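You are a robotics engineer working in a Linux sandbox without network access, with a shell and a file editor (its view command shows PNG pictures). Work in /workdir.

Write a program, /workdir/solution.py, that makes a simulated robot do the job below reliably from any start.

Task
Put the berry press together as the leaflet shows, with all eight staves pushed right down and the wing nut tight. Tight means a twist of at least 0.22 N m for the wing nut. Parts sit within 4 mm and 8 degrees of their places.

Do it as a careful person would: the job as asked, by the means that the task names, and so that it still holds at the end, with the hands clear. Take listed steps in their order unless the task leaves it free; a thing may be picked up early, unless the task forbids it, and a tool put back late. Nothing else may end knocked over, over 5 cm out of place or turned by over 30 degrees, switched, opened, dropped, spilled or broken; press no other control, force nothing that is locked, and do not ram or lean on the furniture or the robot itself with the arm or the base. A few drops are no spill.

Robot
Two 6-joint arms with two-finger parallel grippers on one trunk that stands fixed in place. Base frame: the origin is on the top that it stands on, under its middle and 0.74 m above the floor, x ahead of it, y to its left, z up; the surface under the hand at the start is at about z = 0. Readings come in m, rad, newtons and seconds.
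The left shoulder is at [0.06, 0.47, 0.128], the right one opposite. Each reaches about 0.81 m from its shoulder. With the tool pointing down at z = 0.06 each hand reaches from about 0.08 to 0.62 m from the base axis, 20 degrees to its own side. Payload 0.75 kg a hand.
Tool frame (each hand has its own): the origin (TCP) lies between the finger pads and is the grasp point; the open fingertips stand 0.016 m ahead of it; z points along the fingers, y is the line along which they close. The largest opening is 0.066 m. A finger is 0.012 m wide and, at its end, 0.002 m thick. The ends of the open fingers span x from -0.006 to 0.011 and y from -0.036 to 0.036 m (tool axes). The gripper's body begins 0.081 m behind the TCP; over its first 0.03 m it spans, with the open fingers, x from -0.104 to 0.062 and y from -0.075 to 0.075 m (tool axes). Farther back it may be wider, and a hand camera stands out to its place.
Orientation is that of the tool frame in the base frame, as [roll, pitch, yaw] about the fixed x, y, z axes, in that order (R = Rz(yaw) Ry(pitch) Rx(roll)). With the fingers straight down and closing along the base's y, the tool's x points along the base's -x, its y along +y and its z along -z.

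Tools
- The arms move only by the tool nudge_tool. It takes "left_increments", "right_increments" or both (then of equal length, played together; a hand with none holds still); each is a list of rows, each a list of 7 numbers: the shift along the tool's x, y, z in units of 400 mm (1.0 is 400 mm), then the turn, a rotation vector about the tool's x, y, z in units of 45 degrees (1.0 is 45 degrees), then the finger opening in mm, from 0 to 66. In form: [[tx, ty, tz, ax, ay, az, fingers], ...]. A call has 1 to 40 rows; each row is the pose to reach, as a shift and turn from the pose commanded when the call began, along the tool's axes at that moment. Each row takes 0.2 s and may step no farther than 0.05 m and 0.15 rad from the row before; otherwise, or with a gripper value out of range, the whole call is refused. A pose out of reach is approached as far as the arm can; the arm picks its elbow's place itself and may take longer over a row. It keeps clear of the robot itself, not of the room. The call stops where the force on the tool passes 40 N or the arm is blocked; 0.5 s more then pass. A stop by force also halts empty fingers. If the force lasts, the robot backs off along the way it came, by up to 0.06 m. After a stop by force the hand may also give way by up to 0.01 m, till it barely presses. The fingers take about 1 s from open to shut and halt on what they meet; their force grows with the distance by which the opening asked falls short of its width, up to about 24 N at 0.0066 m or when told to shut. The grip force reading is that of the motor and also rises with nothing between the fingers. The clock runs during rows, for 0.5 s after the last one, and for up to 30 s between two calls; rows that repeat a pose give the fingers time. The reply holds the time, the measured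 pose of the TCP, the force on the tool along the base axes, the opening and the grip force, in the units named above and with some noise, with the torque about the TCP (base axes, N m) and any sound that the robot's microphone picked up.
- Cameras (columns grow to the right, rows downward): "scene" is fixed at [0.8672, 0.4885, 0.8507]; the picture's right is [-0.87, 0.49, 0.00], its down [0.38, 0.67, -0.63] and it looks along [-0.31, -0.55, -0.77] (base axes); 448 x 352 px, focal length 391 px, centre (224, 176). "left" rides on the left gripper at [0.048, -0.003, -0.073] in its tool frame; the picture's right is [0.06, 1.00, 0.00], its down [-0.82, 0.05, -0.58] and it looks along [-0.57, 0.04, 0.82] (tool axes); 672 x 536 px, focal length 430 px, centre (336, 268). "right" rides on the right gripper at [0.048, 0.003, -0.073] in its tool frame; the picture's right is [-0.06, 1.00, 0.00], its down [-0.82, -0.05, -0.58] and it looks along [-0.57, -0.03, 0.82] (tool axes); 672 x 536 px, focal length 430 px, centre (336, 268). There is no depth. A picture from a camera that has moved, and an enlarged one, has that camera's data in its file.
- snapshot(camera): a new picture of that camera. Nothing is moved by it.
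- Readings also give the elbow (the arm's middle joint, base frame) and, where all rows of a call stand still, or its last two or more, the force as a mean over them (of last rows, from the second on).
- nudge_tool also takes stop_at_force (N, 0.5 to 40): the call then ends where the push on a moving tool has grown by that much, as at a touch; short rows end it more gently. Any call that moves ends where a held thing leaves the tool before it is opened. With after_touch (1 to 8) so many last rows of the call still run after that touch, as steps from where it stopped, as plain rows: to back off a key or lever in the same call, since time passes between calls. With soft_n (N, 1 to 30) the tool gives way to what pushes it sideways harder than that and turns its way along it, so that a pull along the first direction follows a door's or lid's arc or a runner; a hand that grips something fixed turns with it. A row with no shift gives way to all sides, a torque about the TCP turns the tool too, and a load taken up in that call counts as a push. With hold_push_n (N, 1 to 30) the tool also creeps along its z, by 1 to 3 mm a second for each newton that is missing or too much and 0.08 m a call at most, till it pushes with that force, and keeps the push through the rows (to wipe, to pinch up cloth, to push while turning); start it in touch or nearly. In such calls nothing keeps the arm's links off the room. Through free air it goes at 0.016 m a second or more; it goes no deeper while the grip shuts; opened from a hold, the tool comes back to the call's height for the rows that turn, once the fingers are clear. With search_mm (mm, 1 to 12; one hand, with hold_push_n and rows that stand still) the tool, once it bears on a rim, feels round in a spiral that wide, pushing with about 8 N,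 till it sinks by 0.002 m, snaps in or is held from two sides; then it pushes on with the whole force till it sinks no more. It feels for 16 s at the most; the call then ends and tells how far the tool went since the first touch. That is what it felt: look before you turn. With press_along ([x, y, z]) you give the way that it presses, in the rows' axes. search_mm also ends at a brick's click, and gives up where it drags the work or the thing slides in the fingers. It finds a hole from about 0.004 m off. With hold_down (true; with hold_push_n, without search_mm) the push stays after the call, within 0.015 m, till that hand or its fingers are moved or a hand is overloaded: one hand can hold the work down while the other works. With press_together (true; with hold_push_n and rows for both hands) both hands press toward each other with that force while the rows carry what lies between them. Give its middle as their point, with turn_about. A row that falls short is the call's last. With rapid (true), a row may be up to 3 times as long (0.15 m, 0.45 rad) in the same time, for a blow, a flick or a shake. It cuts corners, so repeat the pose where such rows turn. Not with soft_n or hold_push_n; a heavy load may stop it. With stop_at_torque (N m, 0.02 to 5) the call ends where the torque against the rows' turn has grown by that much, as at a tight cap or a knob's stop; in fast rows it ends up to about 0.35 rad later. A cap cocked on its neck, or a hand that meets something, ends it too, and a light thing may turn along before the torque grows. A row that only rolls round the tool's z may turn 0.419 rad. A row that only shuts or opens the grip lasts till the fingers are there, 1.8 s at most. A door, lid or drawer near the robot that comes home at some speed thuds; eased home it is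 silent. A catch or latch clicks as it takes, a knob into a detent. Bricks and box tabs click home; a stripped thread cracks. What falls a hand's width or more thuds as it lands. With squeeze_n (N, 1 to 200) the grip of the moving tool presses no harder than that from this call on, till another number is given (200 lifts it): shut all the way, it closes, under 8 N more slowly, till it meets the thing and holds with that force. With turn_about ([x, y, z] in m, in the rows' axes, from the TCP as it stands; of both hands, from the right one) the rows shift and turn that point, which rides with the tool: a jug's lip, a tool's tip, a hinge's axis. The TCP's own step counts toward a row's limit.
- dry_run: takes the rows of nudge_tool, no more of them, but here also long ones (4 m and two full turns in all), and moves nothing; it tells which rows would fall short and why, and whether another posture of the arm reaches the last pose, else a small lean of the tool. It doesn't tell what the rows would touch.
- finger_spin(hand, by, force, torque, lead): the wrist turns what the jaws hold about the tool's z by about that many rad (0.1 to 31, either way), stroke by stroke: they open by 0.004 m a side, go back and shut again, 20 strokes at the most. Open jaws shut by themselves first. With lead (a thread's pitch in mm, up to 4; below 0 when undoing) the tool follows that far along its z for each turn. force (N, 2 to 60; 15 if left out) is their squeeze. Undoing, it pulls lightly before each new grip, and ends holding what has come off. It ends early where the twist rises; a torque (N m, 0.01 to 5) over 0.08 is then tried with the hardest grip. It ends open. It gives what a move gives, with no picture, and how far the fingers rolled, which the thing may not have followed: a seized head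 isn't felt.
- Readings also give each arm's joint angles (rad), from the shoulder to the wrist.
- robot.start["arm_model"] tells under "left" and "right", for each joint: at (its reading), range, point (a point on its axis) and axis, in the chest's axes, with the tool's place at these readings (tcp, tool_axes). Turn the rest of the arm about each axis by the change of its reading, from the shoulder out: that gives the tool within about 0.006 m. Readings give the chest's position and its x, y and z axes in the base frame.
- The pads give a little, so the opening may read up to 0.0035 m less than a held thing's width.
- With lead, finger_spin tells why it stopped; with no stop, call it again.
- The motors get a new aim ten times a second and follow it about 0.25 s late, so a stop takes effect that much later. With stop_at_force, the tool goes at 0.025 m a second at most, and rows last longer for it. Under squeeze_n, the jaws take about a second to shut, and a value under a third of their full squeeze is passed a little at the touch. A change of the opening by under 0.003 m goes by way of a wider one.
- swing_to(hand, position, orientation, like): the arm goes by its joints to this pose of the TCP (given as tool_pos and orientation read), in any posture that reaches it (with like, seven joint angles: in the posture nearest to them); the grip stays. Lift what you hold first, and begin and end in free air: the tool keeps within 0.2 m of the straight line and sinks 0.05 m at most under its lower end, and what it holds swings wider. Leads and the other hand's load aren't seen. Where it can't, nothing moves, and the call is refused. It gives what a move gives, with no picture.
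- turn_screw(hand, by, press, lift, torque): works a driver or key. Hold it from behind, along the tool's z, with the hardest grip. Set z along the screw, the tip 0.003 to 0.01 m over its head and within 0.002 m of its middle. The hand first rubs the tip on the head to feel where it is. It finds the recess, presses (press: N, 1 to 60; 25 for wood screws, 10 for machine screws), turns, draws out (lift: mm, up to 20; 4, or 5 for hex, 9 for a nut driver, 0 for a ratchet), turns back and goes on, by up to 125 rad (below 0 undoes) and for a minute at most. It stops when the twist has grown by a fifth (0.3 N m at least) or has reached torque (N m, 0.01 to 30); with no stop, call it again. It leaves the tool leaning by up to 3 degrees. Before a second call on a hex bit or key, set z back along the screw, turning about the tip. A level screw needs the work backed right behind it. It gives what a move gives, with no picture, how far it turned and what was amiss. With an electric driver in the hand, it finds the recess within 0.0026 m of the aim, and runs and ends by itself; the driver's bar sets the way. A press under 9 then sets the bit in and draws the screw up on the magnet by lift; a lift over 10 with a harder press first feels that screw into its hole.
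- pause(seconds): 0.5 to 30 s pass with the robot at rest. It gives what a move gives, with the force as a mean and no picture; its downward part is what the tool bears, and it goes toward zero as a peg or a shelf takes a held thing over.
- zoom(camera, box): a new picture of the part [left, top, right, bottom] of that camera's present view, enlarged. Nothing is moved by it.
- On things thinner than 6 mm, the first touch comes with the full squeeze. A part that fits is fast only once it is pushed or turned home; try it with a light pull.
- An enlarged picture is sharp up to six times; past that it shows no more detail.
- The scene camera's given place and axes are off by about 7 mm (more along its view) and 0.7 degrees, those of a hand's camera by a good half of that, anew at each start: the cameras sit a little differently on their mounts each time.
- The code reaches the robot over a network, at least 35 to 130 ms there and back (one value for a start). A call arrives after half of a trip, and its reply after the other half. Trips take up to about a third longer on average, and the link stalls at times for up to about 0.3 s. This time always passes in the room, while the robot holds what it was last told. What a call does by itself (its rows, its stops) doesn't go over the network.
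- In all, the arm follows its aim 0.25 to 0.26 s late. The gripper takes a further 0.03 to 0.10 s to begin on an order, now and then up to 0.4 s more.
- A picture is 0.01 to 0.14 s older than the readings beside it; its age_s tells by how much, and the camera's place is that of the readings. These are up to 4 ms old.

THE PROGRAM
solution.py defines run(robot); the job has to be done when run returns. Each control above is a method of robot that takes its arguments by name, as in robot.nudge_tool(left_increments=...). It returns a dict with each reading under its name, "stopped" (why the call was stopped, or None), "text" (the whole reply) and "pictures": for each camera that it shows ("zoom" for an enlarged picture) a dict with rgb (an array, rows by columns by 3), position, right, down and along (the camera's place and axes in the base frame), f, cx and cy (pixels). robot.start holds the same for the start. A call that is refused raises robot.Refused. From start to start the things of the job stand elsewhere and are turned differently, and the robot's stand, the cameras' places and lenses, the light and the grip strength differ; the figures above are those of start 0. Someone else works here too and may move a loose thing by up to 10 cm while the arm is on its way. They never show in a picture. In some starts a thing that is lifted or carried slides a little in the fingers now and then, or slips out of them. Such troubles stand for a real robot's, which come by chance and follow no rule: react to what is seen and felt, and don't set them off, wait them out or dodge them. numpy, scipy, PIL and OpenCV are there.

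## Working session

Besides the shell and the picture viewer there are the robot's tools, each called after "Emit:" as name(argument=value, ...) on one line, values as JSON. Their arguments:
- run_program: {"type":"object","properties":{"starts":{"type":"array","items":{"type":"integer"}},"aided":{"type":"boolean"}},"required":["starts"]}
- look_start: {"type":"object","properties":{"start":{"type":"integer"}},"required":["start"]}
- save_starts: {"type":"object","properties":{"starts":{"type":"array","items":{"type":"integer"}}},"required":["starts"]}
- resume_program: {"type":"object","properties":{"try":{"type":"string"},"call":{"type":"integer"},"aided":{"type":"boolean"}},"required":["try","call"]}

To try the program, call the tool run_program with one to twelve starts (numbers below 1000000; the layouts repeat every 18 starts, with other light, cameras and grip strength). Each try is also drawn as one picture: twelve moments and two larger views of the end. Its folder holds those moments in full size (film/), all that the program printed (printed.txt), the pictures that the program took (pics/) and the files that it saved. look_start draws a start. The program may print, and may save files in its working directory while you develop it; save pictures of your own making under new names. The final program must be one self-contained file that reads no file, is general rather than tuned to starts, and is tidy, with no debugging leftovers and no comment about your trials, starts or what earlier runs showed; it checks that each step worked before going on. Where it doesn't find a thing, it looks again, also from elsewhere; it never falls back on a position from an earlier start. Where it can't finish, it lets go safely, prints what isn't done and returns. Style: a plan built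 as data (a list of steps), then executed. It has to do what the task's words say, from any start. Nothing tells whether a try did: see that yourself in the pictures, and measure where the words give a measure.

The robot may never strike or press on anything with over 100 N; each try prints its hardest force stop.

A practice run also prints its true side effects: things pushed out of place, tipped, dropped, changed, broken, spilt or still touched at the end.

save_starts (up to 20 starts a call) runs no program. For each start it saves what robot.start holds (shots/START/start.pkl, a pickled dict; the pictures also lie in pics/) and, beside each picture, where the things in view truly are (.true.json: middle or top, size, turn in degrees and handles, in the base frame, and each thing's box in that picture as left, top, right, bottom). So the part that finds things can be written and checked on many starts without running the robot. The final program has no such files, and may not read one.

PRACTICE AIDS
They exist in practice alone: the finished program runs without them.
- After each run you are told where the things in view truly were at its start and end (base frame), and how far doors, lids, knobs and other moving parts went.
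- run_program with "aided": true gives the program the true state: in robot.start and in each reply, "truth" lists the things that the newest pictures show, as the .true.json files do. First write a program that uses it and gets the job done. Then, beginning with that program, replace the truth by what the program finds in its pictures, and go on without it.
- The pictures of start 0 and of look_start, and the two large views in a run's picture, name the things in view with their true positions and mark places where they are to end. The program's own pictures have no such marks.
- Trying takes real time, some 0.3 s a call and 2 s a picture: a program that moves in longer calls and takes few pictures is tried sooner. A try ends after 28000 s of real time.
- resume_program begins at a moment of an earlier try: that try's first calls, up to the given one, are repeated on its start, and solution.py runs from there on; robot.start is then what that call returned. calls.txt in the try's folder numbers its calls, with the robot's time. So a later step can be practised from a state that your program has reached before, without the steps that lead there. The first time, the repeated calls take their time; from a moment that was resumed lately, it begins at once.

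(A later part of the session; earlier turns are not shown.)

Emit:
run_program(starts=[90,91,92,94,95,96,97,98,101,102,103,114])

```text
start 90: the program ran to its end; ended at 1169 s after 578 calls; force stops 0; side effects: none; picture: runs/035_start90/film.png
truly, at the start (base frame, m): press pan middle [0.55, -0.017, 0.1], turned 92.0 degrees; stave cage middle [0.339, -0.378, 0.042], turned -24.0 degrees; oak stave middle [0.525, 0.105, 0.02], turned -160.0 degrees; oak stave middle [0.525, 0.167, 0.02], turned -160.0 degrees; oak stave middle [0.525, 0.229, 0.02], turned -160.0 degrees; oak stave middle [0.525, 0.291, 0.02], turned -160.0 degrees; oak stave middle [0.405, 0.105, 0.02], turned -160.0 degrees; oak stave middle [0.405, 0.167, 0.02], turned -160.0 degrees; oak stave middle [0.405, 0.229, 0.02], turned -160.0 degrees; oak stave middle [0.405, 0.291, 0.02], turned -160.0 degrees; drain tube middle [0.318, -0.238, 0.013], turned 88.0 degrees; pressing plate middle [0.546, -0.485, 0.026], turned -39.0 degrees; pressing block middle [0.626, -0.312, 0.022], turned 121.0 degrees; pressing block middle [0.396, -0.002, 0.022], turned -174.0 degrees; thrust collar middle [0.694, 0.097, 0.014], turned -91.0 degrees; wing nut middle [0.646, 0.195, 0.028], turned -179.0 degrees
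truly, at the end (base frame, m): press pan middle [0.484, -0.238, 0.1], turned 93.0 degrees; stave cage middle [0.473, -0.237, 0.074], turned -87.0 degrees; oak stave middle [0.506, -0.199, 0.084], turned -132.0 degrees; oak stave middle [0.435, -0.204, 0.084], turned 138.0 degrees; oak stave middle [0.439, -0.275, 0.084], turned -132.0 degrees; oak stave middle [0.51, -0.271, 0.084], turned 138.0 degrees; oak stave middle [0.47, -0.187, 0.084], turned 93.0 degrees; oak stave middle [0.422, -0.24, 0.084], turned -177.0 degrees; oak stave middle [0.475, -0.288, 0.084], turned 93.0 degrees; oak stave middle [0.523, -0.234, 0.084], turned -177.0 degrees; drain tube middle [0.473, -0.238, 0.069], turned 18.0 degrees; pressing plate middle [0.473, -0.237, 0.111], turned 67.0 degrees; pressing block middle [0.472, -0.237, 0.152], turned -177.0 degrees; pressing block middle [0.472, -0.238, 0.136], turned 92.0 degrees; thrust collar middle [0.473, -0.237, 0.165], turned -130.0 degrees; wing nut middle [0.473, -0.238, 0.184], turned 161.0 degrees
fit stave 1: the stave has swung round in the fingers
fit stave 1: the stave could not be handed over as it was held
fit stave 3: the stave has swung round in the fingers
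fit stave 5: the stave has swung round in the fingers
fit stave 5: the stave could not be handed over as it was held
fit the thrust collar: the thrust collar lies otherwise than it seemed
calls 578 sim 1169 s real 1487 s cpu 108 s

start 91: the program ran to its end; ended at 1071 s after 499 calls; force stops 0; side effects: none; picture: runs/035_start91/film.png
truly, at the start (base frame, m): press pan middle [0.496, 0.0, 0.1], turned 90.0 degrees; stave cage middle [0.457, -0.168, 0.044], turned 168.0 degrees; oak stave middle [0.525, 0.155, 0.02], turned 1.0 degrees; oak stave middle [0.525, 0.217, 0.02], turned 1.0 degrees; oak stave middle [0.525, 0.279, 0.02], turned 1.0 degrees; oak stave middle [0.525, 0.341, 0.02], turned 1.0 degrees; oak stave middle [0.405, 0.155, 0.02], turned 1.0 degrees; oak stave middle [0.405, 0.217, 0.02], turned 1.0 degrees; oak stave middle [0.405, 0.279, 0.02], turned 1.0 degrees; oak stave middle [0.405, 0.341, 0.02], turned 1.0 degrees; drain tube middle [0.335, -0.385, 0.025], turned -49.0 degrees; pressing plate middle [0.563, -0.425, 0.027], turned 90.0 degrees; pressing block middle [0.407, -0.419, 0.02], turned 117.0 degrees; pressing block middle [0.708, -0.156, 0.015], turned -94.0 degrees; thrust collar middle [0.672, -0.047, 0.019], turned 148.0 degrees; wing nut middle [0.62, 0.245, 0.028], turned 90.0 degrees
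truly, at the end (base frame, m): press pan middle [0.47, -0.209, 0.1], turned 122.0 degrees; stave cage middle [0.46, -0.214, 0.074], turned 124.0 degrees; oak stave middle [0.411, -0.204, 0.084], turned 169.0 degrees; oak stave middle [0.45, -0.264, 0.084], turned -102.0 degrees; oak stave middle [0.51, -0.224, 0.084], turned 169.0 degrees; oak stave middle [0.503, -0.186, 0.084], turned 34.0 degrees; oak stave middle [0.432, -0.172, 0.084], turned 124.0 degrees; oak stave middle [0.418, -0.242, 0.084], turned -146.0 degrees; oak stave middle [0.488, -0.256, 0.084], turned 124.0 degrees; oak stave middle [0.47, -0.164, 0.084], turned 79.0 degrees; pressing plate middle [0.46, -0.214, 0.111], turned -146.0 degrees; pressing block middle [0.459, -0.215, 0.136], turned 122.0 degrees; pressing block middle [0.461, -0.215, 0.152], turned -148.0 degrees; thrust collar middle [0.46, -0.214, 0.165], turned -132.0 degrees; wing nut middle [0.46, -0.215, 0.184], turned 158.0 degrees
fit stave 8: the fingers missed the stave, shutting to 0 mm
calls 499 sim 1071 s real 1325 s cpu 98 s

start 92: the program ran to its end; ended at 1161 s after 520 calls; force stops 0; side effects: none; picture: runs/035_start92/film.png
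truly, at the start (base frame, m): press pan middle [0.495, 0.057, 0.1], turned 92.0 degrees; stave cage middle [0.485, -0.154, 0.044], turned -87.0 degrees; oak stave middle [0.519, 0.213, 0.02], turned 5.0 degrees; oak stave middle [0.517, 0.275, 0.02], turned 5.0 degrees; oak stave middle [0.515, 0.337, 0.02], turned 5.0 degrees; oak stave middle [0.514, 0.399, 0.02], turned 5.0 degrees; oak stave middle [0.399, 0.21, 0.02], turned 5.0 degrees; oak stave middle [0.397, 0.272, 0.02], turned 5.0 degrees; oak stave middle [0.396, 0.334, 0.02], turned 5.0 degrees; oak stave middle [0.394, 0.396, 0.02], turned 5.0 degrees; drain tube middle [0.373, -0.291, 0.039], turned -140.0 degrees; pressing plate middle [0.559, -0.38, 0.025], turned 163.0 degrees; pressing block middle [0.422, -0.364, 0.019], turned 44.0 degrees; pressing block middle [0.657, -0.008, 0.022], turned -152.0 degrees; thrust collar middle [0.516, 0.473, 0.016], turned -20.0 degrees; wing nut middle [0.611, 0.306, 0.028], turned 92.0 degrees
truly, at the end (base frame, m): press pan middle [0.459, -0.211, 0.1], turned 98.0 degrees; stave cage middle [0.447, -0.212, 0.074], turned 98.0 degrees; oak stave middle [0.488, -0.243, 0.084], turned 143.0 degrees; oak stave middle [0.477, -0.171, 0.084], turned 53.0 degrees; oak stave middle [0.406, -0.182, 0.084], turned 143.0 degrees; oak stave middle [0.417, -0.252, 0.084], turned -127.0 degrees; oak stave middle [0.454, -0.262, 0.084], turned -82.0 degrees; oak stave middle [0.497, -0.205, 0.084], turned -172.0 degrees; oak stave middle [0.44, -0.161, 0.084], turned 98.0 degrees; oak stave middle [0.397, -0.219, 0.084], turned -172.0 degrees; drain tube middle [0.448, -0.212, 0.069], turned -138.0 degrees; pressing plate middle [0.447, -0.213, 0.111], turned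 173.0 degrees; pressing block middle [0.448, -0.212, 0.136], turned 98.0 degrees; pressing block middle [0.448, -0.212, 0.152], turned -172.0 degrees; thrust collar middle [0.447, -0.212, 0.165], turned 171.0 degrees; wing nut middle [0.448, -0.213, 0.184], turned 169.0 degrees
bring the pan within reach: the drain tube is not where it was
fit stave 1: the stave has swung round in the fingers
calls 520 sim 1161 s real 1501 s cpu 114 s

start 94: the program ran to its end; ended at 1108 s after 535 calls; force stops 0; side effects: none; picture: runs/035_start94/film.png
truly, at the start (base frame, m): press pan middle [0.496, -0.05, 0.1], turned 90.0 degrees; stave cage middle [0.445, -0.255, 0.044], turned 90.0 degrees; oak stave middle [0.525, 0.105, 0.02], turned 2.0 degrees; oak stave middle [0.525, 0.167, 0.02], turned 2.0 degrees; oak stave middle [0.525, 0.229, 0.02], turned 2.0 degrees; oak stave middle [0.525, 0.291, 0.02], turned 2.0 degrees; oak stave middle [0.405, 0.105, 0.02], turned 2.0 degrees; oak stave middle [0.405, 0.167, 0.02], turned 2.0 degrees; oak stave middle [0.405, 0.229, 0.02], turned 2.0 degrees; oak stave middle [0.405, 0.291, 0.02], turned 2.0 degrees; drain tube middle [0.307, -0.369, 0.013], turned 90.0 degrees; pressing plate middle [0.553, -0.428, 0.031], turned -35.0 degrees; pressing block middle [0.645, -0.286, 0.022], turned 64.0 degrees; pressing block middle [0.675, 0.059, 0.022], turned -50.0 degrees; thrust collar middle [0.359, -0.073, 0.019], turned -56.0 degrees; wing nut middle [0.62, 0.195, 0.028], turned 90.0 degrees
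truly, at the end (base frame, m): press pan middle [0.469, -0.207, 0.1], turned 122.0 degrees; stave cage middle [0.459, -0.213, 0.074], turned 122.0 degrees; oak stave middle [0.433, -0.17, 0.084], turned -59.0 degrees; oak stave middle [0.416, -0.239, 0.084], turned -149.0 degrees; oak stave middle [0.486, -0.256, 0.084], turned -59.0 degrees; oak stave middle [0.503, -0.186, 0.084], turned -148.0 degrees; oak stave middle [0.47, -0.163, 0.084], turned -104.0 degrees; oak stave middle [0.41, -0.201, 0.084], turned 167.0 degrees; oak stave middle [0.447, -0.262, 0.084], turned -104.0 degrees; oak stave middle [0.508, -0.225, 0.084], turned -13.0 degrees; pressing plate middle [0.459, -0.213, 0.111], turned 0.0 degrees; pressing block middle [0.459, -0.213, 0.136], turned 122.0 degrees; pressing block middle [0.458, -0.213, 0.152], turned -147.0 degrees; thrust collar middle [0.459, -0.213, 0.165], turned -87.0 degrees; wing nut middle [0.459, -0.213, 0.184], turned 169.0 degrees
bring the pan within reach: the cage is not where it was
fit stave 2: the stave is not where it was
calls 535 sim 1108 s real 1406 s cpu 116 s

start 95: the program ran to its end; ended at 1095 s after 527 calls; force stops 0; side effects: none; picture: runs/035_start95/film.png
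truly, at the start (base frame, m): press pan middle [0.449, 0.093, 0.1], turned 3.0 degrees; stave cage middle [0.472, -0.091, 0.044], turned -179.0 degrees; oak stave middle [0.52, 0.218, 0.02], turned -3.0 degrees; oak stave middle [0.519, 0.28, 0.02], turned -3.0 degrees; oak stave middle [0.518, 0.342, 0.02], turned -3.0 degrees; oak stave middle [0.517, 0.404, 0.02], turned -3.0 degrees; oak stave middle [0.4, 0.216, 0.02], turned -3.0 degrees; oak stave middle [0.399, 0.278, 0.02], turned -3.0 degrees; oak stave middle [0.398, 0.34, 0.02], turned -3.0 degrees; oak stave middle [0.397, 0.402, 0.02], turned -3.0 degrees; drain tube middle [0.633, -0.049, 0.039], turned -72.0 degrees; pressing plate middle [0.59, -0.255, 0.031], turned -119.0 degrees; pressing block middle [0.468, -0.381, 0.015], turned -141.0 degrees; pressing block middle [0.414, -0.208, 0.022], turned 5.0 degrees; thrust collar middle [0.622, 0.029, 0.019], turned 130.0 degrees; wing nut middle [0.614, 0.309, 0.028], turned 91.0 degrees
truly, at the end (base frame, m): press pan middle [0.434, -0.239, 0.1], turned 6.0 degrees; stave cage middle [0.433, -0.227, 0.074], turned -175.0 degrees; oak stave middle [0.465, -0.188, 0.084], turned -129.0 degrees; oak stave middle [0.394, -0.194, 0.084], turned 141.0 degrees; oak stave middle [0.401, -0.266, 0.084], turned -130.0 degrees; oak stave middle [0.472, -0.259, 0.084], turned 141.0 degrees; oak stave middle [0.483, -0.222, 0.084], turned -174.0 degrees; oak stave middle [0.428, -0.176, 0.084], turned -84.0 degrees; oak stave middle [0.382, -0.232, 0.084], turned -174.0 degrees; oak stave middle [0.437, -0.277, 0.084], turned 96.0 degrees; drain tube middle [0.433, -0.227, 0.069], turned 21.0 degrees; pressing plate middle [0.433, -0.227, 0.111],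 turned -115.0 degrees; pressing block middle [0.433, -0.227, 0.152], turned -85.0 degrees; pressing block middle [0.432, -0.227, 0.136], turned 5.0 degrees; thrust collar middle [0.433, -0.227, 0.165], turned 113.0 degrees; wing nut middle [0.433, -0.228, 0.184], turned -7.0 degrees
fit the drain tube: the drain tube slipped out of the fingers
fit the upper block: the pressing block lies otherwise than it seemed
fit the thrust collar: the thrust collar slipped out of the fingers
calls 527 sim 1095 s real 1383 s cpu 106 s

start 96: the program ran to its end; ended at 1097 s after 527 calls; force stops 0; side effects: none; picture: runs/035_start96/film.png
truly, at the start (base frame, m): press pan middle [0.521, -0.047, 0.1], turned -92.0 degrees; stave cage middle [0.476, -0.253, 0.044], turned -18.0 degrees; oak stave middle [0.525, 0.105, 0.02], turned 161.0 degrees; oak stave middle [0.525, 0.167, 0.02], turned 161.0 degrees; oak stave middle [0.525, 0.229, 0.02], turned 161.0 degrees; oak stave middle [0.525, 0.291, 0.02], turned 161.0 degrees; oak stave middle [0.405, 0.105, 0.02], turned 161.0 degrees; oak stave middle [0.405, 0.167, 0.02], turned 161.0 degrees; oak stave middle [0.405, 0.229, 0.02], turned 161.0 degrees; oak stave middle [0.405, 0.291, 0.02], turned 161.0 degrees; drain tube middle [0.611, -0.397, 0.039], turned -86.0 degrees; pressing plate middle [0.465, -0.494, 0.024], turned -28.0 degrees; pressing block middle [0.625, -0.28, 0.022], turned 31.0 degrees; pressing block middle [0.664, -0.035, 0.022], turned -116.0 degrees; thrust collar middle [0.356, -0.018, 0.019], turned -75.0 degrees; wing nut middle [0.62, 0.195, 0.028], turned 90.0 degrees
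truly, at the end (base frame, m): press pan middle [0.45, -0.364, 0.1], turned -98.0 degrees; stave cage middle [0.462, -0.364, 0.074], turned 83.0 degrees; oak stave middle [0.493, -0.404, 0.084], turned -51.0 degrees; oak stave middle [0.501, -0.333, 0.084], turned -141.0 degrees; oak stave middle [0.43, -0.326, 0.084], turned -52.0 degrees; oak stave middle [0.422, -0.396, 0.084], turned -142.0 degrees; oak stave middle [0.456, -0.415, 0.084], turned -97.0 degrees; oak stave middle [0.512, -0.371, 0.084], turned 174.0 degrees; oak stave middle [0.467, -0.314, 0.084], turned -96.0 degrees; oak stave middle [0.411, -0.359, 0.084], turned 173.0 degrees; drain tube middle [0.462, -0.365, 0.069], turned -76.0 degrees; pressing plate middle [0.461, -0.365, 0.111], turned -67.0 degrees; pressing block middle [0.462, -0.364, 0.136], turned -98.0 degrees; pressing block middle [0.461, -0.364, 0.152], turned 171.0 degrees; thrust collar middle [0.461, -0.365, 0.165], turned -112.0 degrees; wing nut middle [0.462, -0.365, 0.184], turned 157.0 degrees
fit stave 7: the stave slipped out of the fingers
fit the thrust collar: the right fingers did not get to their place
calls 527 sim 1097 s real 1403 s cpu 114 s

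start 97: the program ran to its end; ended at 1052 s after 495 calls; force stops 0; side effects: none; picture: runs/035_start97/film.png
truly, at the start (base frame, m): press pan middle [0.519, 0.066, 0.1], turned 169.0 degrees; stave cage middle [0.438, -0.19, 0.044], turned 178.0 degrees; oak stave middle [0.518, 0.214, 0.02], turned 148.0 degrees; oak stave middle [0.518, 0.276, 0.02], turned 148.0 degrees; oak stave middle [0.519, 0.338, 0.02], turned 148.0 degrees; oak stave middle [0.52, 0.4, 0.02], turned 148.0 degrees; oak stave middle [0.398, 0.215, 0.02], turned 148.0 degrees; oak stave middle [0.398, 0.277, 0.02], turned 148.0 degrees; oak stave middle [0.399, 0.339, 0.02], turned 148.0 degrees; oak stave middle [0.4, 0.401, 0.02], turned 148.0 degrees; drain tube middle [0.308, -0.189, 0.025], turned -1.0 degrees; pressing plate middle [0.508, -0.379, 0.025], turned 105.0 degrees; pressing block middle [0.635, -0.245, 0.022], turned 125.0 degrees; pressing block middle [0.574, -0.163, 0.022], turned 169.0 degrees; thrust collar middle [0.655, -0.001, 0.019], turned 43.0 degrees; wing nut middle [0.614, 0.303, 0.028], turned 89.0 degrees
truly, at the end (base frame, m): press pan middle [0.468, -0.217, 0.1], turned 179.0 degrees; stave cage middle [0.468, -0.228, 0.074], turned -180.0 degrees; oak stave middle [0.518, -0.229, 0.084], turned 0.0 degrees; oak stave middle [0.468, -0.178, 0.084], turned 90.0 degrees; oak stave middle [0.417, -0.228, 0.084], turned -180.0 degrees; oak stave middle [0.504, -0.193, 0.084], turned -135.0 degrees; oak stave middle [0.432, -0.192, 0.084], turned 135.0 degrees; oak stave middle [0.432, -0.264, 0.084], turned -135.0 degrees; oak stave middle [0.503, -0.263, 0.084], turned 135.0 degrees; drain tube middle [0.468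, -0.228, 0.069], turned 22.0 degrees; pressing plate middle [0.468, -0.228, 0.111], turned 120.0 degrees; pressing block middle [0.467, -0.228, 0.152], turned 90.0 degrees; pressing block middle [0.467, -0.228, 0.136], turned 180.0 degrees; thrust collar middle [0.467, -0.228, 0.165], turned 15.0 degrees; wing nut middle [0.468, -0.229, 0.184], turned 164.0 degrees; berry press leaflet middle [0.189, 0.111, 0.133], turned 89.0 degrees
calls 495 sim 1052 s real 1364 s cpu 100 s

start 98: the program ran to its end; ended at 1044 s after 483 calls; force stops 0; side effects: none; picture: runs/035_start98/film.png
truly, at the start (base frame, m): press pan middle [0.475, 0.075, 0.1], turned -73.0 degrees; stave cage middle [0.439, -0.154, 0.044], turned 90.0 degrees; oak stave middle [0.52, 0.206, 0.02], turned -7.0 degrees; oak stave middle [0.52, 0.268, 0.02], turned -7.0 degrees; oak stave middle [0.52, 0.33, 0.02], turned -7.0 degrees; oak stave middle [0.521, 0.392, 0.02], turned -7.0 degrees; oak stave middle [0.4, 0.206, 0.02], turned -7.0 degrees; oak stave middle [0.4, 0.268, 0.02], turned -7.0 degrees; oak stave middle [0.4, 0.33, 0.02], turned -7.0 degrees; oak stave middle [0.401, 0.392, 0.02], turned -7.0 degrees; drain tube middle [0.473, -0.379, 0.025], turned 1.0 degrees; pressing plate middle [0.37, -0.354, 0.031], turned 17.0 degrees; pressing block middle [0.584, -0.343, 0.022], turned 154.0 degrees; pressing block middle [0.651, -0.036, 0.022], turned -166.0 degrees; thrust collar middle [0.598, 0.448, 0.019], turned -70.0 degrees; wing nut middle [0.615, 0.296, 0.028], turned 90.0 degrees
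truly, at the end (base frame, m): press pan middle [0.445, -0.236, 0.1], turned -64.0 degrees; stave cage middle [0.456, -0.23, 0.074], turned 117.0 degrees; oak stave middle [0.408, -0.214, 0.084], turned 161.0 degrees; oak stave middle [0.44, -0.278, 0.084], turned -108.0 degrees; oak stave middle [0.504, -0.246, 0.084], turned 161.0 degrees; oak stave middle [0.472, -0.182, 0.084], turned -108.0 degrees; oak stave middle [0.433, -0.185, 0.084], turned 116.0 degrees; oak stave middle [0.411, -0.253, 0.084], turned -153.0 degrees; oak stave middle [0.478, -0.276, 0.084], turned 117.0 degrees; oak stave middle [0.501, -0.208, 0.084], turned -154.0 degrees; drain tube middle [0.456, -0.23, 0.069], turned 15.0 degrees; pressing plate middle [0.456, -0.23, 0.111], turned 30.0 degrees; pressing block middle [0.454, -0.23, 0.136], turned 116.0 degrees; pressing block middle [0.455, -0.229, 0.152], turned -154.0 degrees; thrust collar middle [0.455, -0.23, 0.165], turned -157.0 degrees; wing nut middle [0.455, -0.23, 0.184], turned 169.0 degrees
calls 483 sim 1044 s real 1358 s cpu 105 s

start 101: the program ran to its end; ended at 1140 s after 539 calls; force stops 0; side effects: none; picture: runs/035_start101/film.png
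truly, at the start (base frame, m): press pan middle [0.508, 0.034, 0.1], turned -178.0 degrees; stave cage middle [0.591, -0.428, 0.041], turned 18.0 degrees; oak stave middle [0.575, 0.155, 0.02], turned -1.0 degrees; oak stave middle [0.575, 0.217, 0.02], turned -1.0 degrees; oak stave middle [0.575, 0.279, 0.02], turned -1.0 degrees; oak stave middle [0.575, 0.341, 0.02], turned -1.0 degrees; oak stave middle [0.455, 0.155, 0.02], turned -1.0 degrees; oak stave middle [0.455, 0.217, 0.02], turned -1.0 degrees; oak stave middle [0.455, 0.279, 0.02], turned -1.0 degrees; oak stave middle [0.455, 0.341, 0.02], turned -1.0 degrees; drain tube middle [0.463, -0.425, 0.025], turned 130.0 degrees; pressing plate middle [0.724, -0.2, 0.031], turned -32.0 degrees; pressing block middle [0.366, -0.298, 0.008], turned 82.0 degrees; pressing block middle [0.522, -0.131, 0.022], turned -117.0 degrees; thrust collar middle [0.753, 0.282, 0.005], turned 145.0 degrees; wing nut middle [0.67, 0.245, 0.028], turned 90.0 degrees
truly, at the end (base frame, m): press pan middle [0.48, -0.261, 0.1], turned -165.0 degrees; stave cage middle [0.484, -0.272, 0.074], turned 15.0 degrees; oak stave middle [0.509, -0.228, 0.084], turned -121.0 degrees; oak stave middle [0.44, -0.246, 0.084], turned -31.0 degrees; oak stave middle [0.527, -0.297, 0.084], turned -31.0 degrees; oak stave middle [0.532, -0.26, 0.084], turned 15.0 degrees; oak stave middle [0.471, -0.222, 0.084], turned -76.0 degrees; oak stave middle [0.435, -0.284, 0.084], turned -165.0 degrees; pressing plate middle [0.483, -0.271, 0.111], turned 60.0 degrees; pressing block middle [0.483, -0.27, 0.136], turned 15.0 degrees; pressing block middle [0.484, -0.271, 0.152], turned -74.0 degrees; thrust collar middle [0.483, -0.271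, 0.165], turned -169.0 degrees; wing nut middle [0.482, -0.272, 0.184], turned 163.0 degrees
fit the thrust collar: the thrust collar has swung round in the fingers
fit the thrust collar: the thrust collar slipped out of the fingers
fit the wing nut: the wing nut has swung round in the fingers
calls 539 sim 1140 s real 1403 s cpu 106 s

start 102: the program ran to its end; ended at 1100 s after 501 calls; force stops 0; side effects: none; picture: runs/035_start102/film.png
truly, at the start (base frame, m): press pan middle [0.474, -0.033, 0.1], turned -20.0 degrees; stave cage middle [0.455, -0.251, 0.044], turned 91.0 degrees; oak stave middle [0.529, 0.11, 0.02], turned 1.0 degrees; oak stave middle [0.528, 0.172, 0.02], turned 1.0 degrees; oak stave middle [0.526, 0.234, 0.02], turned 1.0 degrees; oak stave middle [0.525, 0.296, 0.02], turned 1.0 degrees; oak stave middle [0.409, 0.108, 0.02], turned 1.0 degrees; oak stave middle [0.408, 0.17, 0.02], turned 1.0 degrees; oak stave middle [0.407, 0.232, 0.02], turned 1.0 degrees; oak stave middle [0.405, 0.294, 0.02], turned 1.0 degrees; drain tube middle [0.522, -0.447, 0.039], turned 54.0 degrees; pressing plate middle [0.415, -0.49, 0.025], turned -23.0 degrees; pressing block middle [0.569, -0.267, 0.022], turned -119.0 degrees; pressing block middle [0.683, -0.291, 0.022], turned -148.0 degrees; thrust collar middle [0.639, -0.147, 0.019], turned 150.0 degrees; wing nut middle [0.622, 0.202, 0.028], turned 91.0 degrees
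truly, at the end (base frame, m): press pan middle [0.468, -0.224, 0.1], turned 57.0 degrees; stave cage middle [0.458, -0.217, 0.074], turned -123.0 degrees; oak stave middle [0.469, -0.267, 0.084], turned 102.0 degrees; oak stave middle [0.508, -0.207, 0.084], turned -168.0 degrees; oak stave middle [0.447, -0.168, 0.084], turned 101.0 degrees; oak stave middle [0.408, -0.228, 0.084], turned -168.0 degrees; oak stave middle [0.431, -0.259, 0.084], turned -123.0 degrees; oak stave middle [0.501, -0.245, 0.084], turned 147.0 degrees; oak stave middle [0.486, -0.175, 0.084], turned -124.0 degrees; oak stave middle [0.415, -0.19, 0.084], turned 147.0 degrees; pressing plate middle [0.459, -0.218, 0.111], turned 66.0 degrees; pressing block middle [0.458, -0.217, 0.136], turned -123.0 degrees; pressing block middle [0.458, -0.218, 0.152], turned 148.0 degrees; thrust collar middle [0.458, -0.218, 0.165], turned 146.0 degrees; wing nut middle [0.459, -0.218, 0.184], turned 171.0 degrees; berry press leaflet middle [0.216, -0.126, 0.133], turned 95.0 degrees
fit stave 1: the stave is not where it was
calls 501 sim 1100 s real 1448 s cpu 105 s

start 103: the program ran to its end; ended at 1131 s after 528 calls; force stops 0; side effects: none; picture: runs/035_start103/film.png
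truly, at the start (base frame, m): press pan middle [0.591, 0.042, 0.1], turned 82.0 degrees; stave cage middle [0.357, -0.301, 0.038], turned -95.0 degrees; oak stave middle [0.566, 0.186, 0.02], turned -176.0 degrees; oak stave middle [0.566, 0.248, 0.02], turned -176.0 degrees; oak stave middle [0.566, 0.31, 0.02], turned -176.0 degrees; oak stave middle [0.565, 0.372, 0.02], turned -176.0 degrees; oak stave middle [0.446, 0.185, 0.02], turned -176.0 degrees; oak stave middle [0.446, 0.247, 0.02], turned -176.0 degrees; oak stave middle [0.446, 0.309, 0.02], turned -176.0 degrees; oak stave middle [0.445, 0.371, 0.02], turned -176.0 degrees; drain tube middle [0.67, -0.217, 0.039], turned 164.0 degrees; pressing plate middle [0.542, -0.401, 0.026], turned -7.0 degrees; pressing block middle [0.65, -0.333, 0.022], turned -105.0 degrees; pressing block middle [0.455, -0.105, 0.022], turned -41.0 degrees; thrust collar middle [0.716, 0.254, 0.019], turned 69.0 degrees; wing nut middle [0.661, 0.276, 0.028], turned 90.0 degrees
truly, at the end (base frame, m): press pan middle [0.476, -0.246, 0.1], turned 86.0 degrees; stave cage middle [0.465, -0.244, 0.074], turned -93.0 degrees; oak stave middle [0.427, -0.279, 0.084], turned -138.0 degrees; oak stave middle [0.498, -0.282, 0.084], turned -48.0 degrees; oak stave middle [0.501, -0.21, 0.084], turned -138.0 degrees; oak stave middle [0.467, -0.194, 0.084], turned -93.0 degrees; oak stave middle [0.414, -0.242, 0.084], turned 177.0 degrees; oak stave middle [0.462, -0.295, 0.084], turned -93.0 degrees; oak stave middle [0.515, -0.247, 0.084], turned 177.0 degrees; pressing plate middle [0.464, -0.244, 0.111], turned 77.0 degrees; pressing block middle [0.465, -0.244, 0.152], turned 176.0 degrees; pressing block middle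 [0.465, -0.244, 0.136], turned -94.0 degrees; thrust collar middle [0.465, -0.244, 0.165], turned 19.0 degrees; wing nut middle [0.464, -0.245, 0.184], turned 169.0 degrees; berry press leaflet middle [0.238, 0.158, 0.133], turned 94.0 degrees
fit the thrust collar: the left arm finds no free way
fit the wing nut: the left arm finds no free way
calls 528 sim 1131 s real 1470 s cpu 127 s

start 114: the program ran to its end; ended at 1082 s after 524 calls; force stops 0; side effects: none; picture: runs/035_start114/film.png
truly, at the start (base frame, m): press pan middle [0.52, -0.047, 0.1], turned -92.0 degrees; stave cage middle [0.476, -0.253, 0.044], turned -18.0 degrees; oak stave middle [0.525, 0.105, 0.02], turned 161.0 degrees; oak stave middle [0.525, 0.167, 0.02], turned 161.0 degrees; oak stave middle [0.525, 0.229, 0.02], turned 161.0 degrees; oak stave middle [0.525, 0.291, 0.02], turned 161.0 degrees; oak stave middle [0.405, 0.105, 0.02], turned 161.0 degrees; oak stave middle [0.405, 0.167, 0.02], turned 161.0 degrees; oak stave middle [0.405, 0.229, 0.02], turned 161.0 degrees; oak stave middle [0.405, 0.291, 0.02], turned 161.0 degrees; drain tube middle [0.611, -0.397, 0.039], turned -86.0 degrees; pressing plate middle [0.465, -0.494, 0.024], turned -29.0 degrees; pressing block middle [0.625, -0.28, 0.022], turned 31.0 degrees; pressing block middle [0.664, -0.035, 0.022], turned -116.0 degrees; thrust collar middle [0.356, -0.018, 0.019], turned -75.0 degrees; wing nut middle [0.62, 0.195, 0.028], turned 90.0 degrees
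truly, at the end (base frame, m): press pan middle [0.463, -0.324, 0.1], turned -98.0 degrees; stave cage middle [0.474, -0.324, 0.074], turned 81.0 degrees; oak stave middle [0.467, -0.375, 0.084], turned -99.0 degrees; oak stave middle [0.524, -0.332, 0.084], turned 172.0 degrees; oak stave middle [0.481, -0.274, 0.084], turned -99.0 degrees; oak stave middle [0.424, -0.317, 0.084], turned 172.0 degrees; oak stave middle [0.504, -0.365, 0.084], turned -53.0 degrees; oak stave middle [0.514, -0.294, 0.084], turned -143.0 degrees; oak stave middle [0.444, -0.283, 0.084], turned -54.0 degrees; oak stave middle [0.433, -0.354, 0.084], turned -144.0 degrees; drain tube middle [0.474, -0.324, 0.069], turned -79.0 degrees; pressing plate middle [0.475, -0.324, 0.111], turned 52.0 degrees; pressing block middle [0.474, -0.324, 0.136], turned -99.0 degrees; pressing block middle [0.475, -0.324, 0.152], turned -9.0 degrees; thrust collar middle [0.475, -0.324, 0.165], turned -129.0 degrees; wing nut middle [0.474, -0.325, 0.184], turned 156.0 degrees
fit stave 8: the stave has swung round in the fingers
fit stave 8: the stave could not be handed over as it was held
calls 524 sim 1082 s real 1442 s cpu 110 s
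```

```bash
cd /workdir; cat my/tail.py | head -90; ls runs/035_start101; for r in runs/035_*; do echo $r $(tail -2 $r/printed.txt | head -1 | cut -c1-100); done
```

```text
# ======== development harness (not part of the final program)
import copyreg, json, os, pickle, sys, time, traceback, types
np.set_printoptions(precision=2, suppress=True, linewidth=200)
_G = globals()
_S = dict(calls=0, n=0, log=None, robot=None, t=0, truth=None, step='')
def _L(*a): print('[%d %.0f]' % (_S['calls'], _S['t']), *a, file=_S['log'], flush=True)
class _Robot:
    def __init__(s, r): s.r, s.start, s.Refused = r, r.start, r.Refused
    def __getattr__(s, name):
        def f(**k):
            r = getattr(s.r, name)(**k); _S['calls'] += 1; _S['t'] = r.get('t', _S['t'])
            if r.get('truth') and r.get('pictures'): _S['truth'] = r['truth']
            opts = {a: b for a, b in k.items() if 'increments' not in a and name != 'swing_to'}
            if r.get('stopped') or (opts and name not in ('zoom', 'snapshot')): _L(name, opts, '|', r.get('stopped'), '|', [l for l in r['text'].split('\n') if not l.startswith(('left_', 'right_', 'chest', 't:'))])
            elif 'sound' in r.get('text', '') or 'heard' in r.get('text', ''): _L('SOUND', [l for l in r['text'].split('\n') if 'sound' in l or 'heard' in l])
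            return r
        return f
class _P(pickle.Pickler):
    def persistent_id(s, o):
        if isinstance(o, _Robot): return ('robot',)
        if isinstance(o, (Kind, Shape)):
            for n, v in _G.items():
                if v is o: return ('g', n)
                if isinstance(v, Kind) and v.shape is o: return ('shape', n)
        if isinstance(o, type) and _G.get(o.__name__) is o: return ('g', o.__name__)
class _U(pickle.Unpickler):
    def persistent_load(s, p): return _S['robot'] if p[0] == 'robot' else _G[p[1]] if p[0] == 'g' else _G[p[1]].shape
def _name(w, f):
    return f.kind.name.split()[-1] if isinstance(f, Thing) else 'board' if f is w.board else f.name if isinstance(f, Arm) else 'cam'
_match = World.match
def _shape_name(s):
    for n, v in _G.items():
        if v is s or (isinstance(v, Kind) and v.shape is s): return n
    if s in LINKS: return 'LINKS[%d]' % LINKS.index(s)
    return 'F%d' % (1 if s is FINGERS[1] else -1)
def _mat(w, view, camera, frame, bodies, others, *a, **k):
    m = _match(w, view, camera, frame, bodies, others, *a, **k); _S['n'] += 1
    if not hasattr(view, 'id'):
        view.id = _S['n']; cv2.imwrite('view%d.jpg' % view.id, np.ascontiguousarray(view.rgb[..., ::-1]), [1, 96, cv2.IMWRITE_JPEG_SAMPLING_FACTOR, cv2.IMWRITE_JPEG_SAMPLING_FACTOR_444])
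    cam = 'scene' if camera is w.scene else camera.parent.name; m.n = _S['n']
    near = [b for b in others if b[0] is LEAFLET or norm(b[1][:3, 3] - frame.position) < 0.45]
    with open('sees.pkl', 'ab') as f: pickle.dump((m.n, view.id, view.f, view.centre, view.camera, [(_shape_name(s), T) for s, T in bodies], [(_shape_name(s), T) for s, T in near], frame.position, m.before, m.step, m.score), f)
    _S['log'].write('[%d %.0f]   see#%d %s>%s%s %.2f n%d %s %s sd %s\n' % (_S['calls'], _S['t'], m.n, cam[0], _name(w, frame), '+%d' % (len(bodies) - 1) if len(bodies) > 1 else '', m.score, m.count, (m.step[:3] / MM).round(1), (m.step[3:] / DEG).round(1), (np.sqrt(np.diag(m.before))[:3] / MM).round(1)))
    return m
World.match = _mat
_learn = World.learn
def _lea(w, camera, frame, m):
    if m.n != _S['n']: _L('    took #%d' % m.n)
    return _learn(w, camera, frame, m)
World.learn = _lea
_follow = Arm.follow
def _fol(a, goals, *x, **k):
    r = _follow(a, goals, *x, **k)
    e = step_between(a.pose_at(goals[-1]), a.pose)
    _L('  %s %d rows at' % (a.name[0], len(goals)), (a.position / MM).round(0), 'err', (e[:3] / MM).round(1), '%.1f°' % (norm(e[3:]) / DEG), 'dq', ((a.q - goals[-1]) * 1e3).round(0), 'w%.1f' % (a.width / MM))
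    return r
Arm.follow = _fol
_call = Arm.call
def _cal(a, *x, **k):
    try: r = _call(a, *x, **k)
    except Trouble as e:
        _L('REFUSED', a.name, e, np.array(k.get(a.name + '_increments', [[0]])[:3]).tolist(), 'q', a.q, 'cmd', a.command, 'goal', a.goal, 'err', a.errors, 'trim', a.trim, [f.name for f in traceback.extract_stack()][-12:]); raise
    if 'out of reach' in r['text'] or 'short' in r['text']: _L('SHORT', [l for l in r['text'].split('\n') if 'out of reach' in l or 'short' in l])
    with open('wrench.txt', 'a') as f: print(a.side, int(a.in_step), *a.q, *a.command, *a.wrench, file=f)
    return r
Arm.call = _cal
def _trace(cls, names):
    for n in names:
        def wrapper(f, n):
            def g(s, *a, **k):
                _L(n, *[x.name if isinstance(x, Arm) else x.kind.name if hasattr(x, 'kind') else '' for x in a])
                return f(s, *a, **k)
            return g
        if hasattr(cls, n): setattr(cls, n, wrapper(getattr(cls, n), n))
_trace(Assembly, 'pick put_down relay search inspect shut_on let_go line_up take_back is_seated fetch_stave hand_over recover tow grip_nut push look_aside'.split())
def _after(name, say):
    f = getattr(Assembly, name)
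    def g(s, *a, **k):
        r = f(s, *a, **k); _L(*say(s, r, *a)); return r
    setattr(Assembly, name, g)
_after('misfit', lambda s, r, seat: ('SEAT', seat.kind.name, 'beside %.1f above %.1f tilt %.1f turned %.1f' % (r[0] / MM, r[1] / MM, r[2] / DEG, r[3] / DEG)))
_after('twist', lambda s, r, a, *x: ('TWIST %.2f' % a, 'q5 %.3f lag %.3f' % (s.builder.q[5], s.builder.command[5] - s.builder.q[5]), s.builder.wrench, 'z %.1f' % (s.builder.position[2] / MM)))
_after('start_thread', lambda s, r, seat: ('THREAD', r, 'rise %.1f' % (s.rise_of(seat, s.builder.held) / MM)))
_after('release_nut', lambda s, r, seat: ('NUT rise %.1f twist %.2f' % (s.rise_of(seat, seat.thing) / MM, seat.twist),))
_after('push_home', lambda s, r, seat, *x: ('PUSH', seat.kind.name, x[2], r, 'rise %.1f' % (s.rise_of(seat, s.builder.held) / MM)))
_after('peer', lambda s, r, a: ('PEERED', r))
def run(robot):
    _S['robot'] = rb = _Robot(robot); _S['log'] = open('log.txt', 'w'); t0 = time.time()
calls.txt
ck0.pkl
ck1.pkl
ck10.pkl
ck11.pkl
ck12.pkl
ck13.pkl
ck14.pkl
ck15.pkl
ck16.pkl
ck17.pkl
ck18.pkl
ck19.pkl
ck2.pkl
ck3.pkl
ck4.pkl
ck5.pkl
ck6.pkl
ck7.pkl
ck8.pkl
ck9.pkl
film
film.png
log.txt
pics
printed.txt
sees.pkl
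solution.py
view1.jpg
view102.jpg
view109.jpg
view115.jpg
view119.jpg
view122.jpg
view124.jpg
view127.jpg
view134.jpg
view140.jpg
view144.jpg
view147.jpg
view149.jpg
view152.jpg
view159.jpg
view165.jpg
view169.jpg
view172.jpg
view174.jpg
view177.jpg
view18.jpg
view184.jpg
view190.jpg
view194.jpg
view197.jpg
view199.jpg
view2.jpg
view202.jpg
view209.jpg
view215.jpg
view219.jpg
view222.jpg
view224.jpg
view227.jpg
view234.jpg
view240.jpg
view244.jpg
view247.jpg
view249.jpg
view252.jpg
view259.jpg
view265.jpg
view269.jpg
view272.jpg
view274.jpg
view277.jpg
view284.jpg
view290.jpg
view294.jpg
view30.jpg
view301.jpg
view307.jpg
view310.jpg
view315.jpg
view319.jpg
view323.jpg
view331.jpg
view338.jpg
view342.jpg
view351.jpg
view360.jpg
view368.jpg
view371.jpg
view380.jpg
view388.jpg
view390.jpg
view397.jpg
view398.jpg
view399.jpg
view400.jpg
view403.jpg
view412.jpg
view42.jpg
view420.jpg
view422.jpg
view428.jpg
view433.jpg
view437.jpg
view439.jpg
view442.jpg
view444.jpg
view446.jpg
view45.jpg
view455.jpg
view458.jpg
view466.jpg
view474.jpg
view482.jpg
view490.jpg
view498.jpg
view50.jpg
view506.jpg
view514.jpg
view522.jpg
view54.jpg
view56.jpg
view59.jpg
view61.jpg
view64.jpg
view68.jpg
view71.jpg
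view74.jpg
view75.jpg
view79.jpg
view85.jpg
view90.jpg
view94.jpg
view97.jpg
view99.jpg
wrench.txt
runs/035_start101 fit the wing nut: the wing nut has swung round in the fingers
runs/035_start102 fit stave 1: the stave is not where it was
runs/035_start103 fit the wing nut: the left arm finds no free way
runs/035_start114 fit stave 8: the stave could not be handed over as it was held
runs/035_start90 fit the thrust collar: the thrust collar lies otherwise than it seemed
runs/035_start91 fit stave 8: the fingers missed the stave, shutting to 0 mm
runs/035_start92 fit stave 1: the stave has swung round in the fingers
runs/035_start94 fit stave 2: the stave is not where it was
runs/035_start95 fit the thrust collar: the thrust collar slipped out of the fingers
runs/035_start96 fit the thrust collar: the right fingers did not get to their place
runs/035_start97 calls 495 sim 1052 s real 1364 s cpu 100 s
runs/035_start98 calls 483 sim 1044 s real 1358 s cpu 105 s
```

View /workdir/runs/035_start101/film.png

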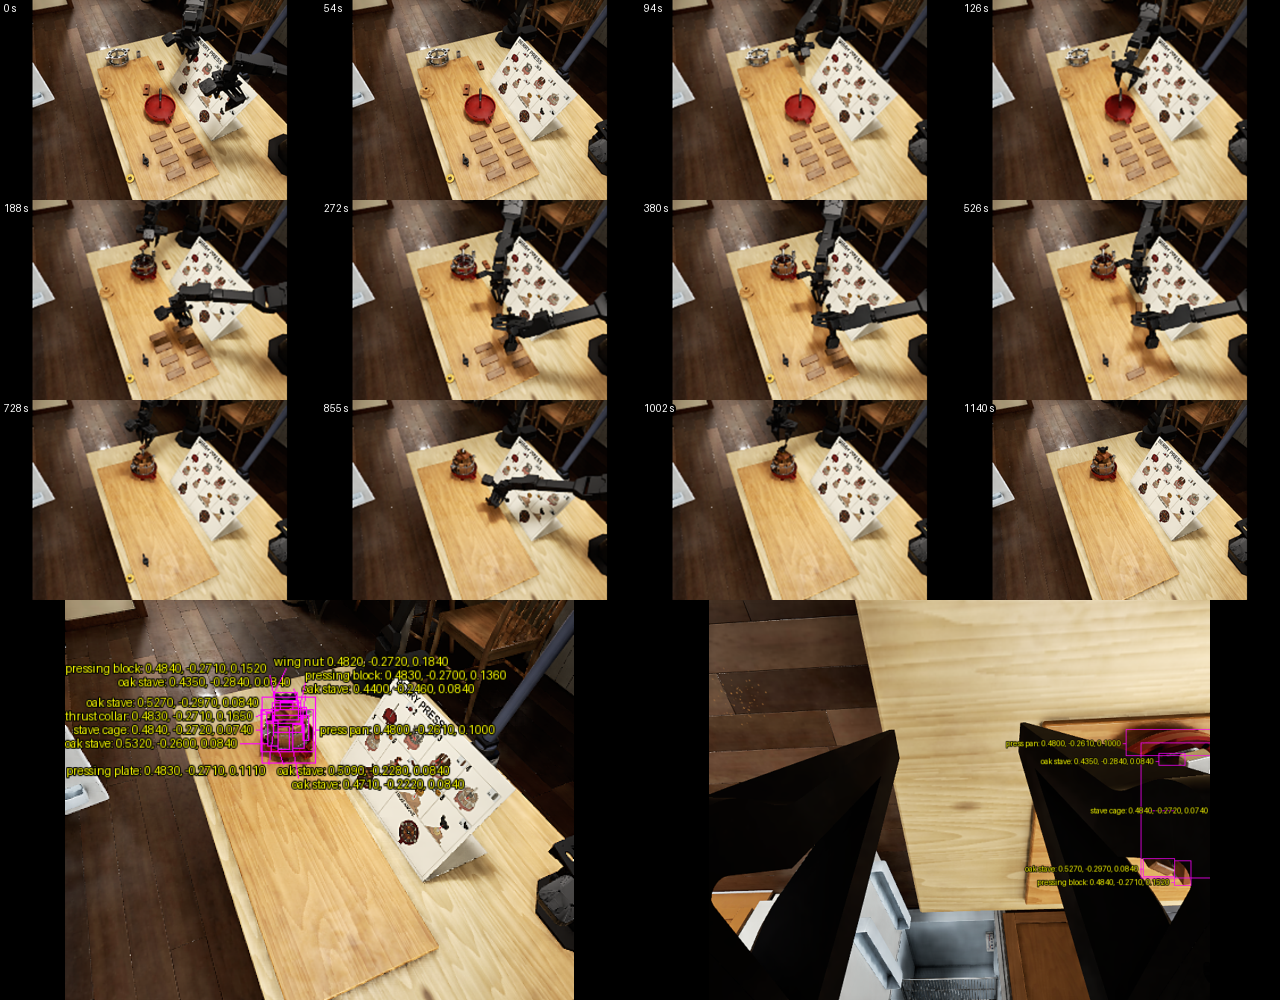

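```bash
cd /workdir; for r in runs/035_*; do echo "$r | $(grep 'NUT rise' $r/log.txt | tail -1) | sounds: $(grep -c SOUND $r/log.txt) refused: $(grep -c REFUSED $r/log.txt) short: $(grep -c SHORT $r/log.txt) pushfail: $(grep 'PUSH' $r/log.txt | grep -c False)"; grep SOUND $r/log.txt | cut -c1-200; done; grep -h SEAT runs/035_*/log.txt | awk '{k=$(NF-8); b=$(NF-6); a=$(NF-4); t=$NF; if(b>B[k])B[k]=b; if(a>A[k])A[k]=a; if(t>T[k])T[k]=t; N[k]++} END{for(k in N) print k,N[k],"beside",B[k],"above",A[k],"turned",T[k]}'
```

```text
runs/035_start101 | [537 1132] NUT rise -0.0 twist 0.41 | sounds: 0 refused: 0 short: 0 pushfail: 0
runs/035_start102 | [499 1092] NUT rise 0.1 twist 0.40 | sounds: 0 refused: 0 short: 0 pushfail: 0
runs/035_start103 | [526 1124] NUT rise 0.4 twist 0.41 | sounds: 0 refused: 0 short: 0 pushfail: 0
runs/035_start114 | [522 1075] NUT rise -0.2 twist 0.40 | sounds: 0 refused: 0 short: 0 pushfail: 0
runs/035_start90 | [576 1162] NUT rise -0.2 twist 0.42 | sounds: 0 refused: 0 short: 0 pushfail: 1
runs/035_start91 | [497 1064] NUT rise 0.4 twist 0.42 | sounds: 0 refused: 0 short: 0 pushfail: 0
runs/035_start92 | [518 1153] NUT rise -0.8 twist 0.43 | sounds: 0 refused: 0 short: 0 pushfail: 0
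runs/035_start94 | [533 1100] NUT rise 0.1 twist 0.42 | sounds: 0 refused: 0 short: 0 pushfail: 0
runs/035_start95 | [525 1087] NUT rise 0.1 twist 0.40 | sounds: 0 refused: 0 short: 0 pushfail: 0
runs/035_start96 | [525 1089] NUT rise -0.3 twist 0.45 | sounds: 0 refused: 0 short: 0 pushfail: 0
runs/035_start97 | [493 1045] NUT rise 1.0 twist 0.40 | sounds: 0 refused: 0 short: 0 pushfail: 1
runs/035_start98 | [481 1036] NUT rise 1.0 twist 0.42 | sounds: 0 refused: 0 short: 0 pushfail: 0
nut 12 beside 0.6 above 9.6 turned 72.9
block 24 beside 1.6 above 0.1 turned 1.4
plate 12 beside 1.3 above 0.4 turned 0.5
tube 12 beside 1.2 above 0.6 turned 0.8
stave 96 beside 1.6 above 0.6 turned 3.1
cage 12 beside 0.7 above  turned 1.0
collar 12 beside 1.1 above 0.6 turned 0.4
```

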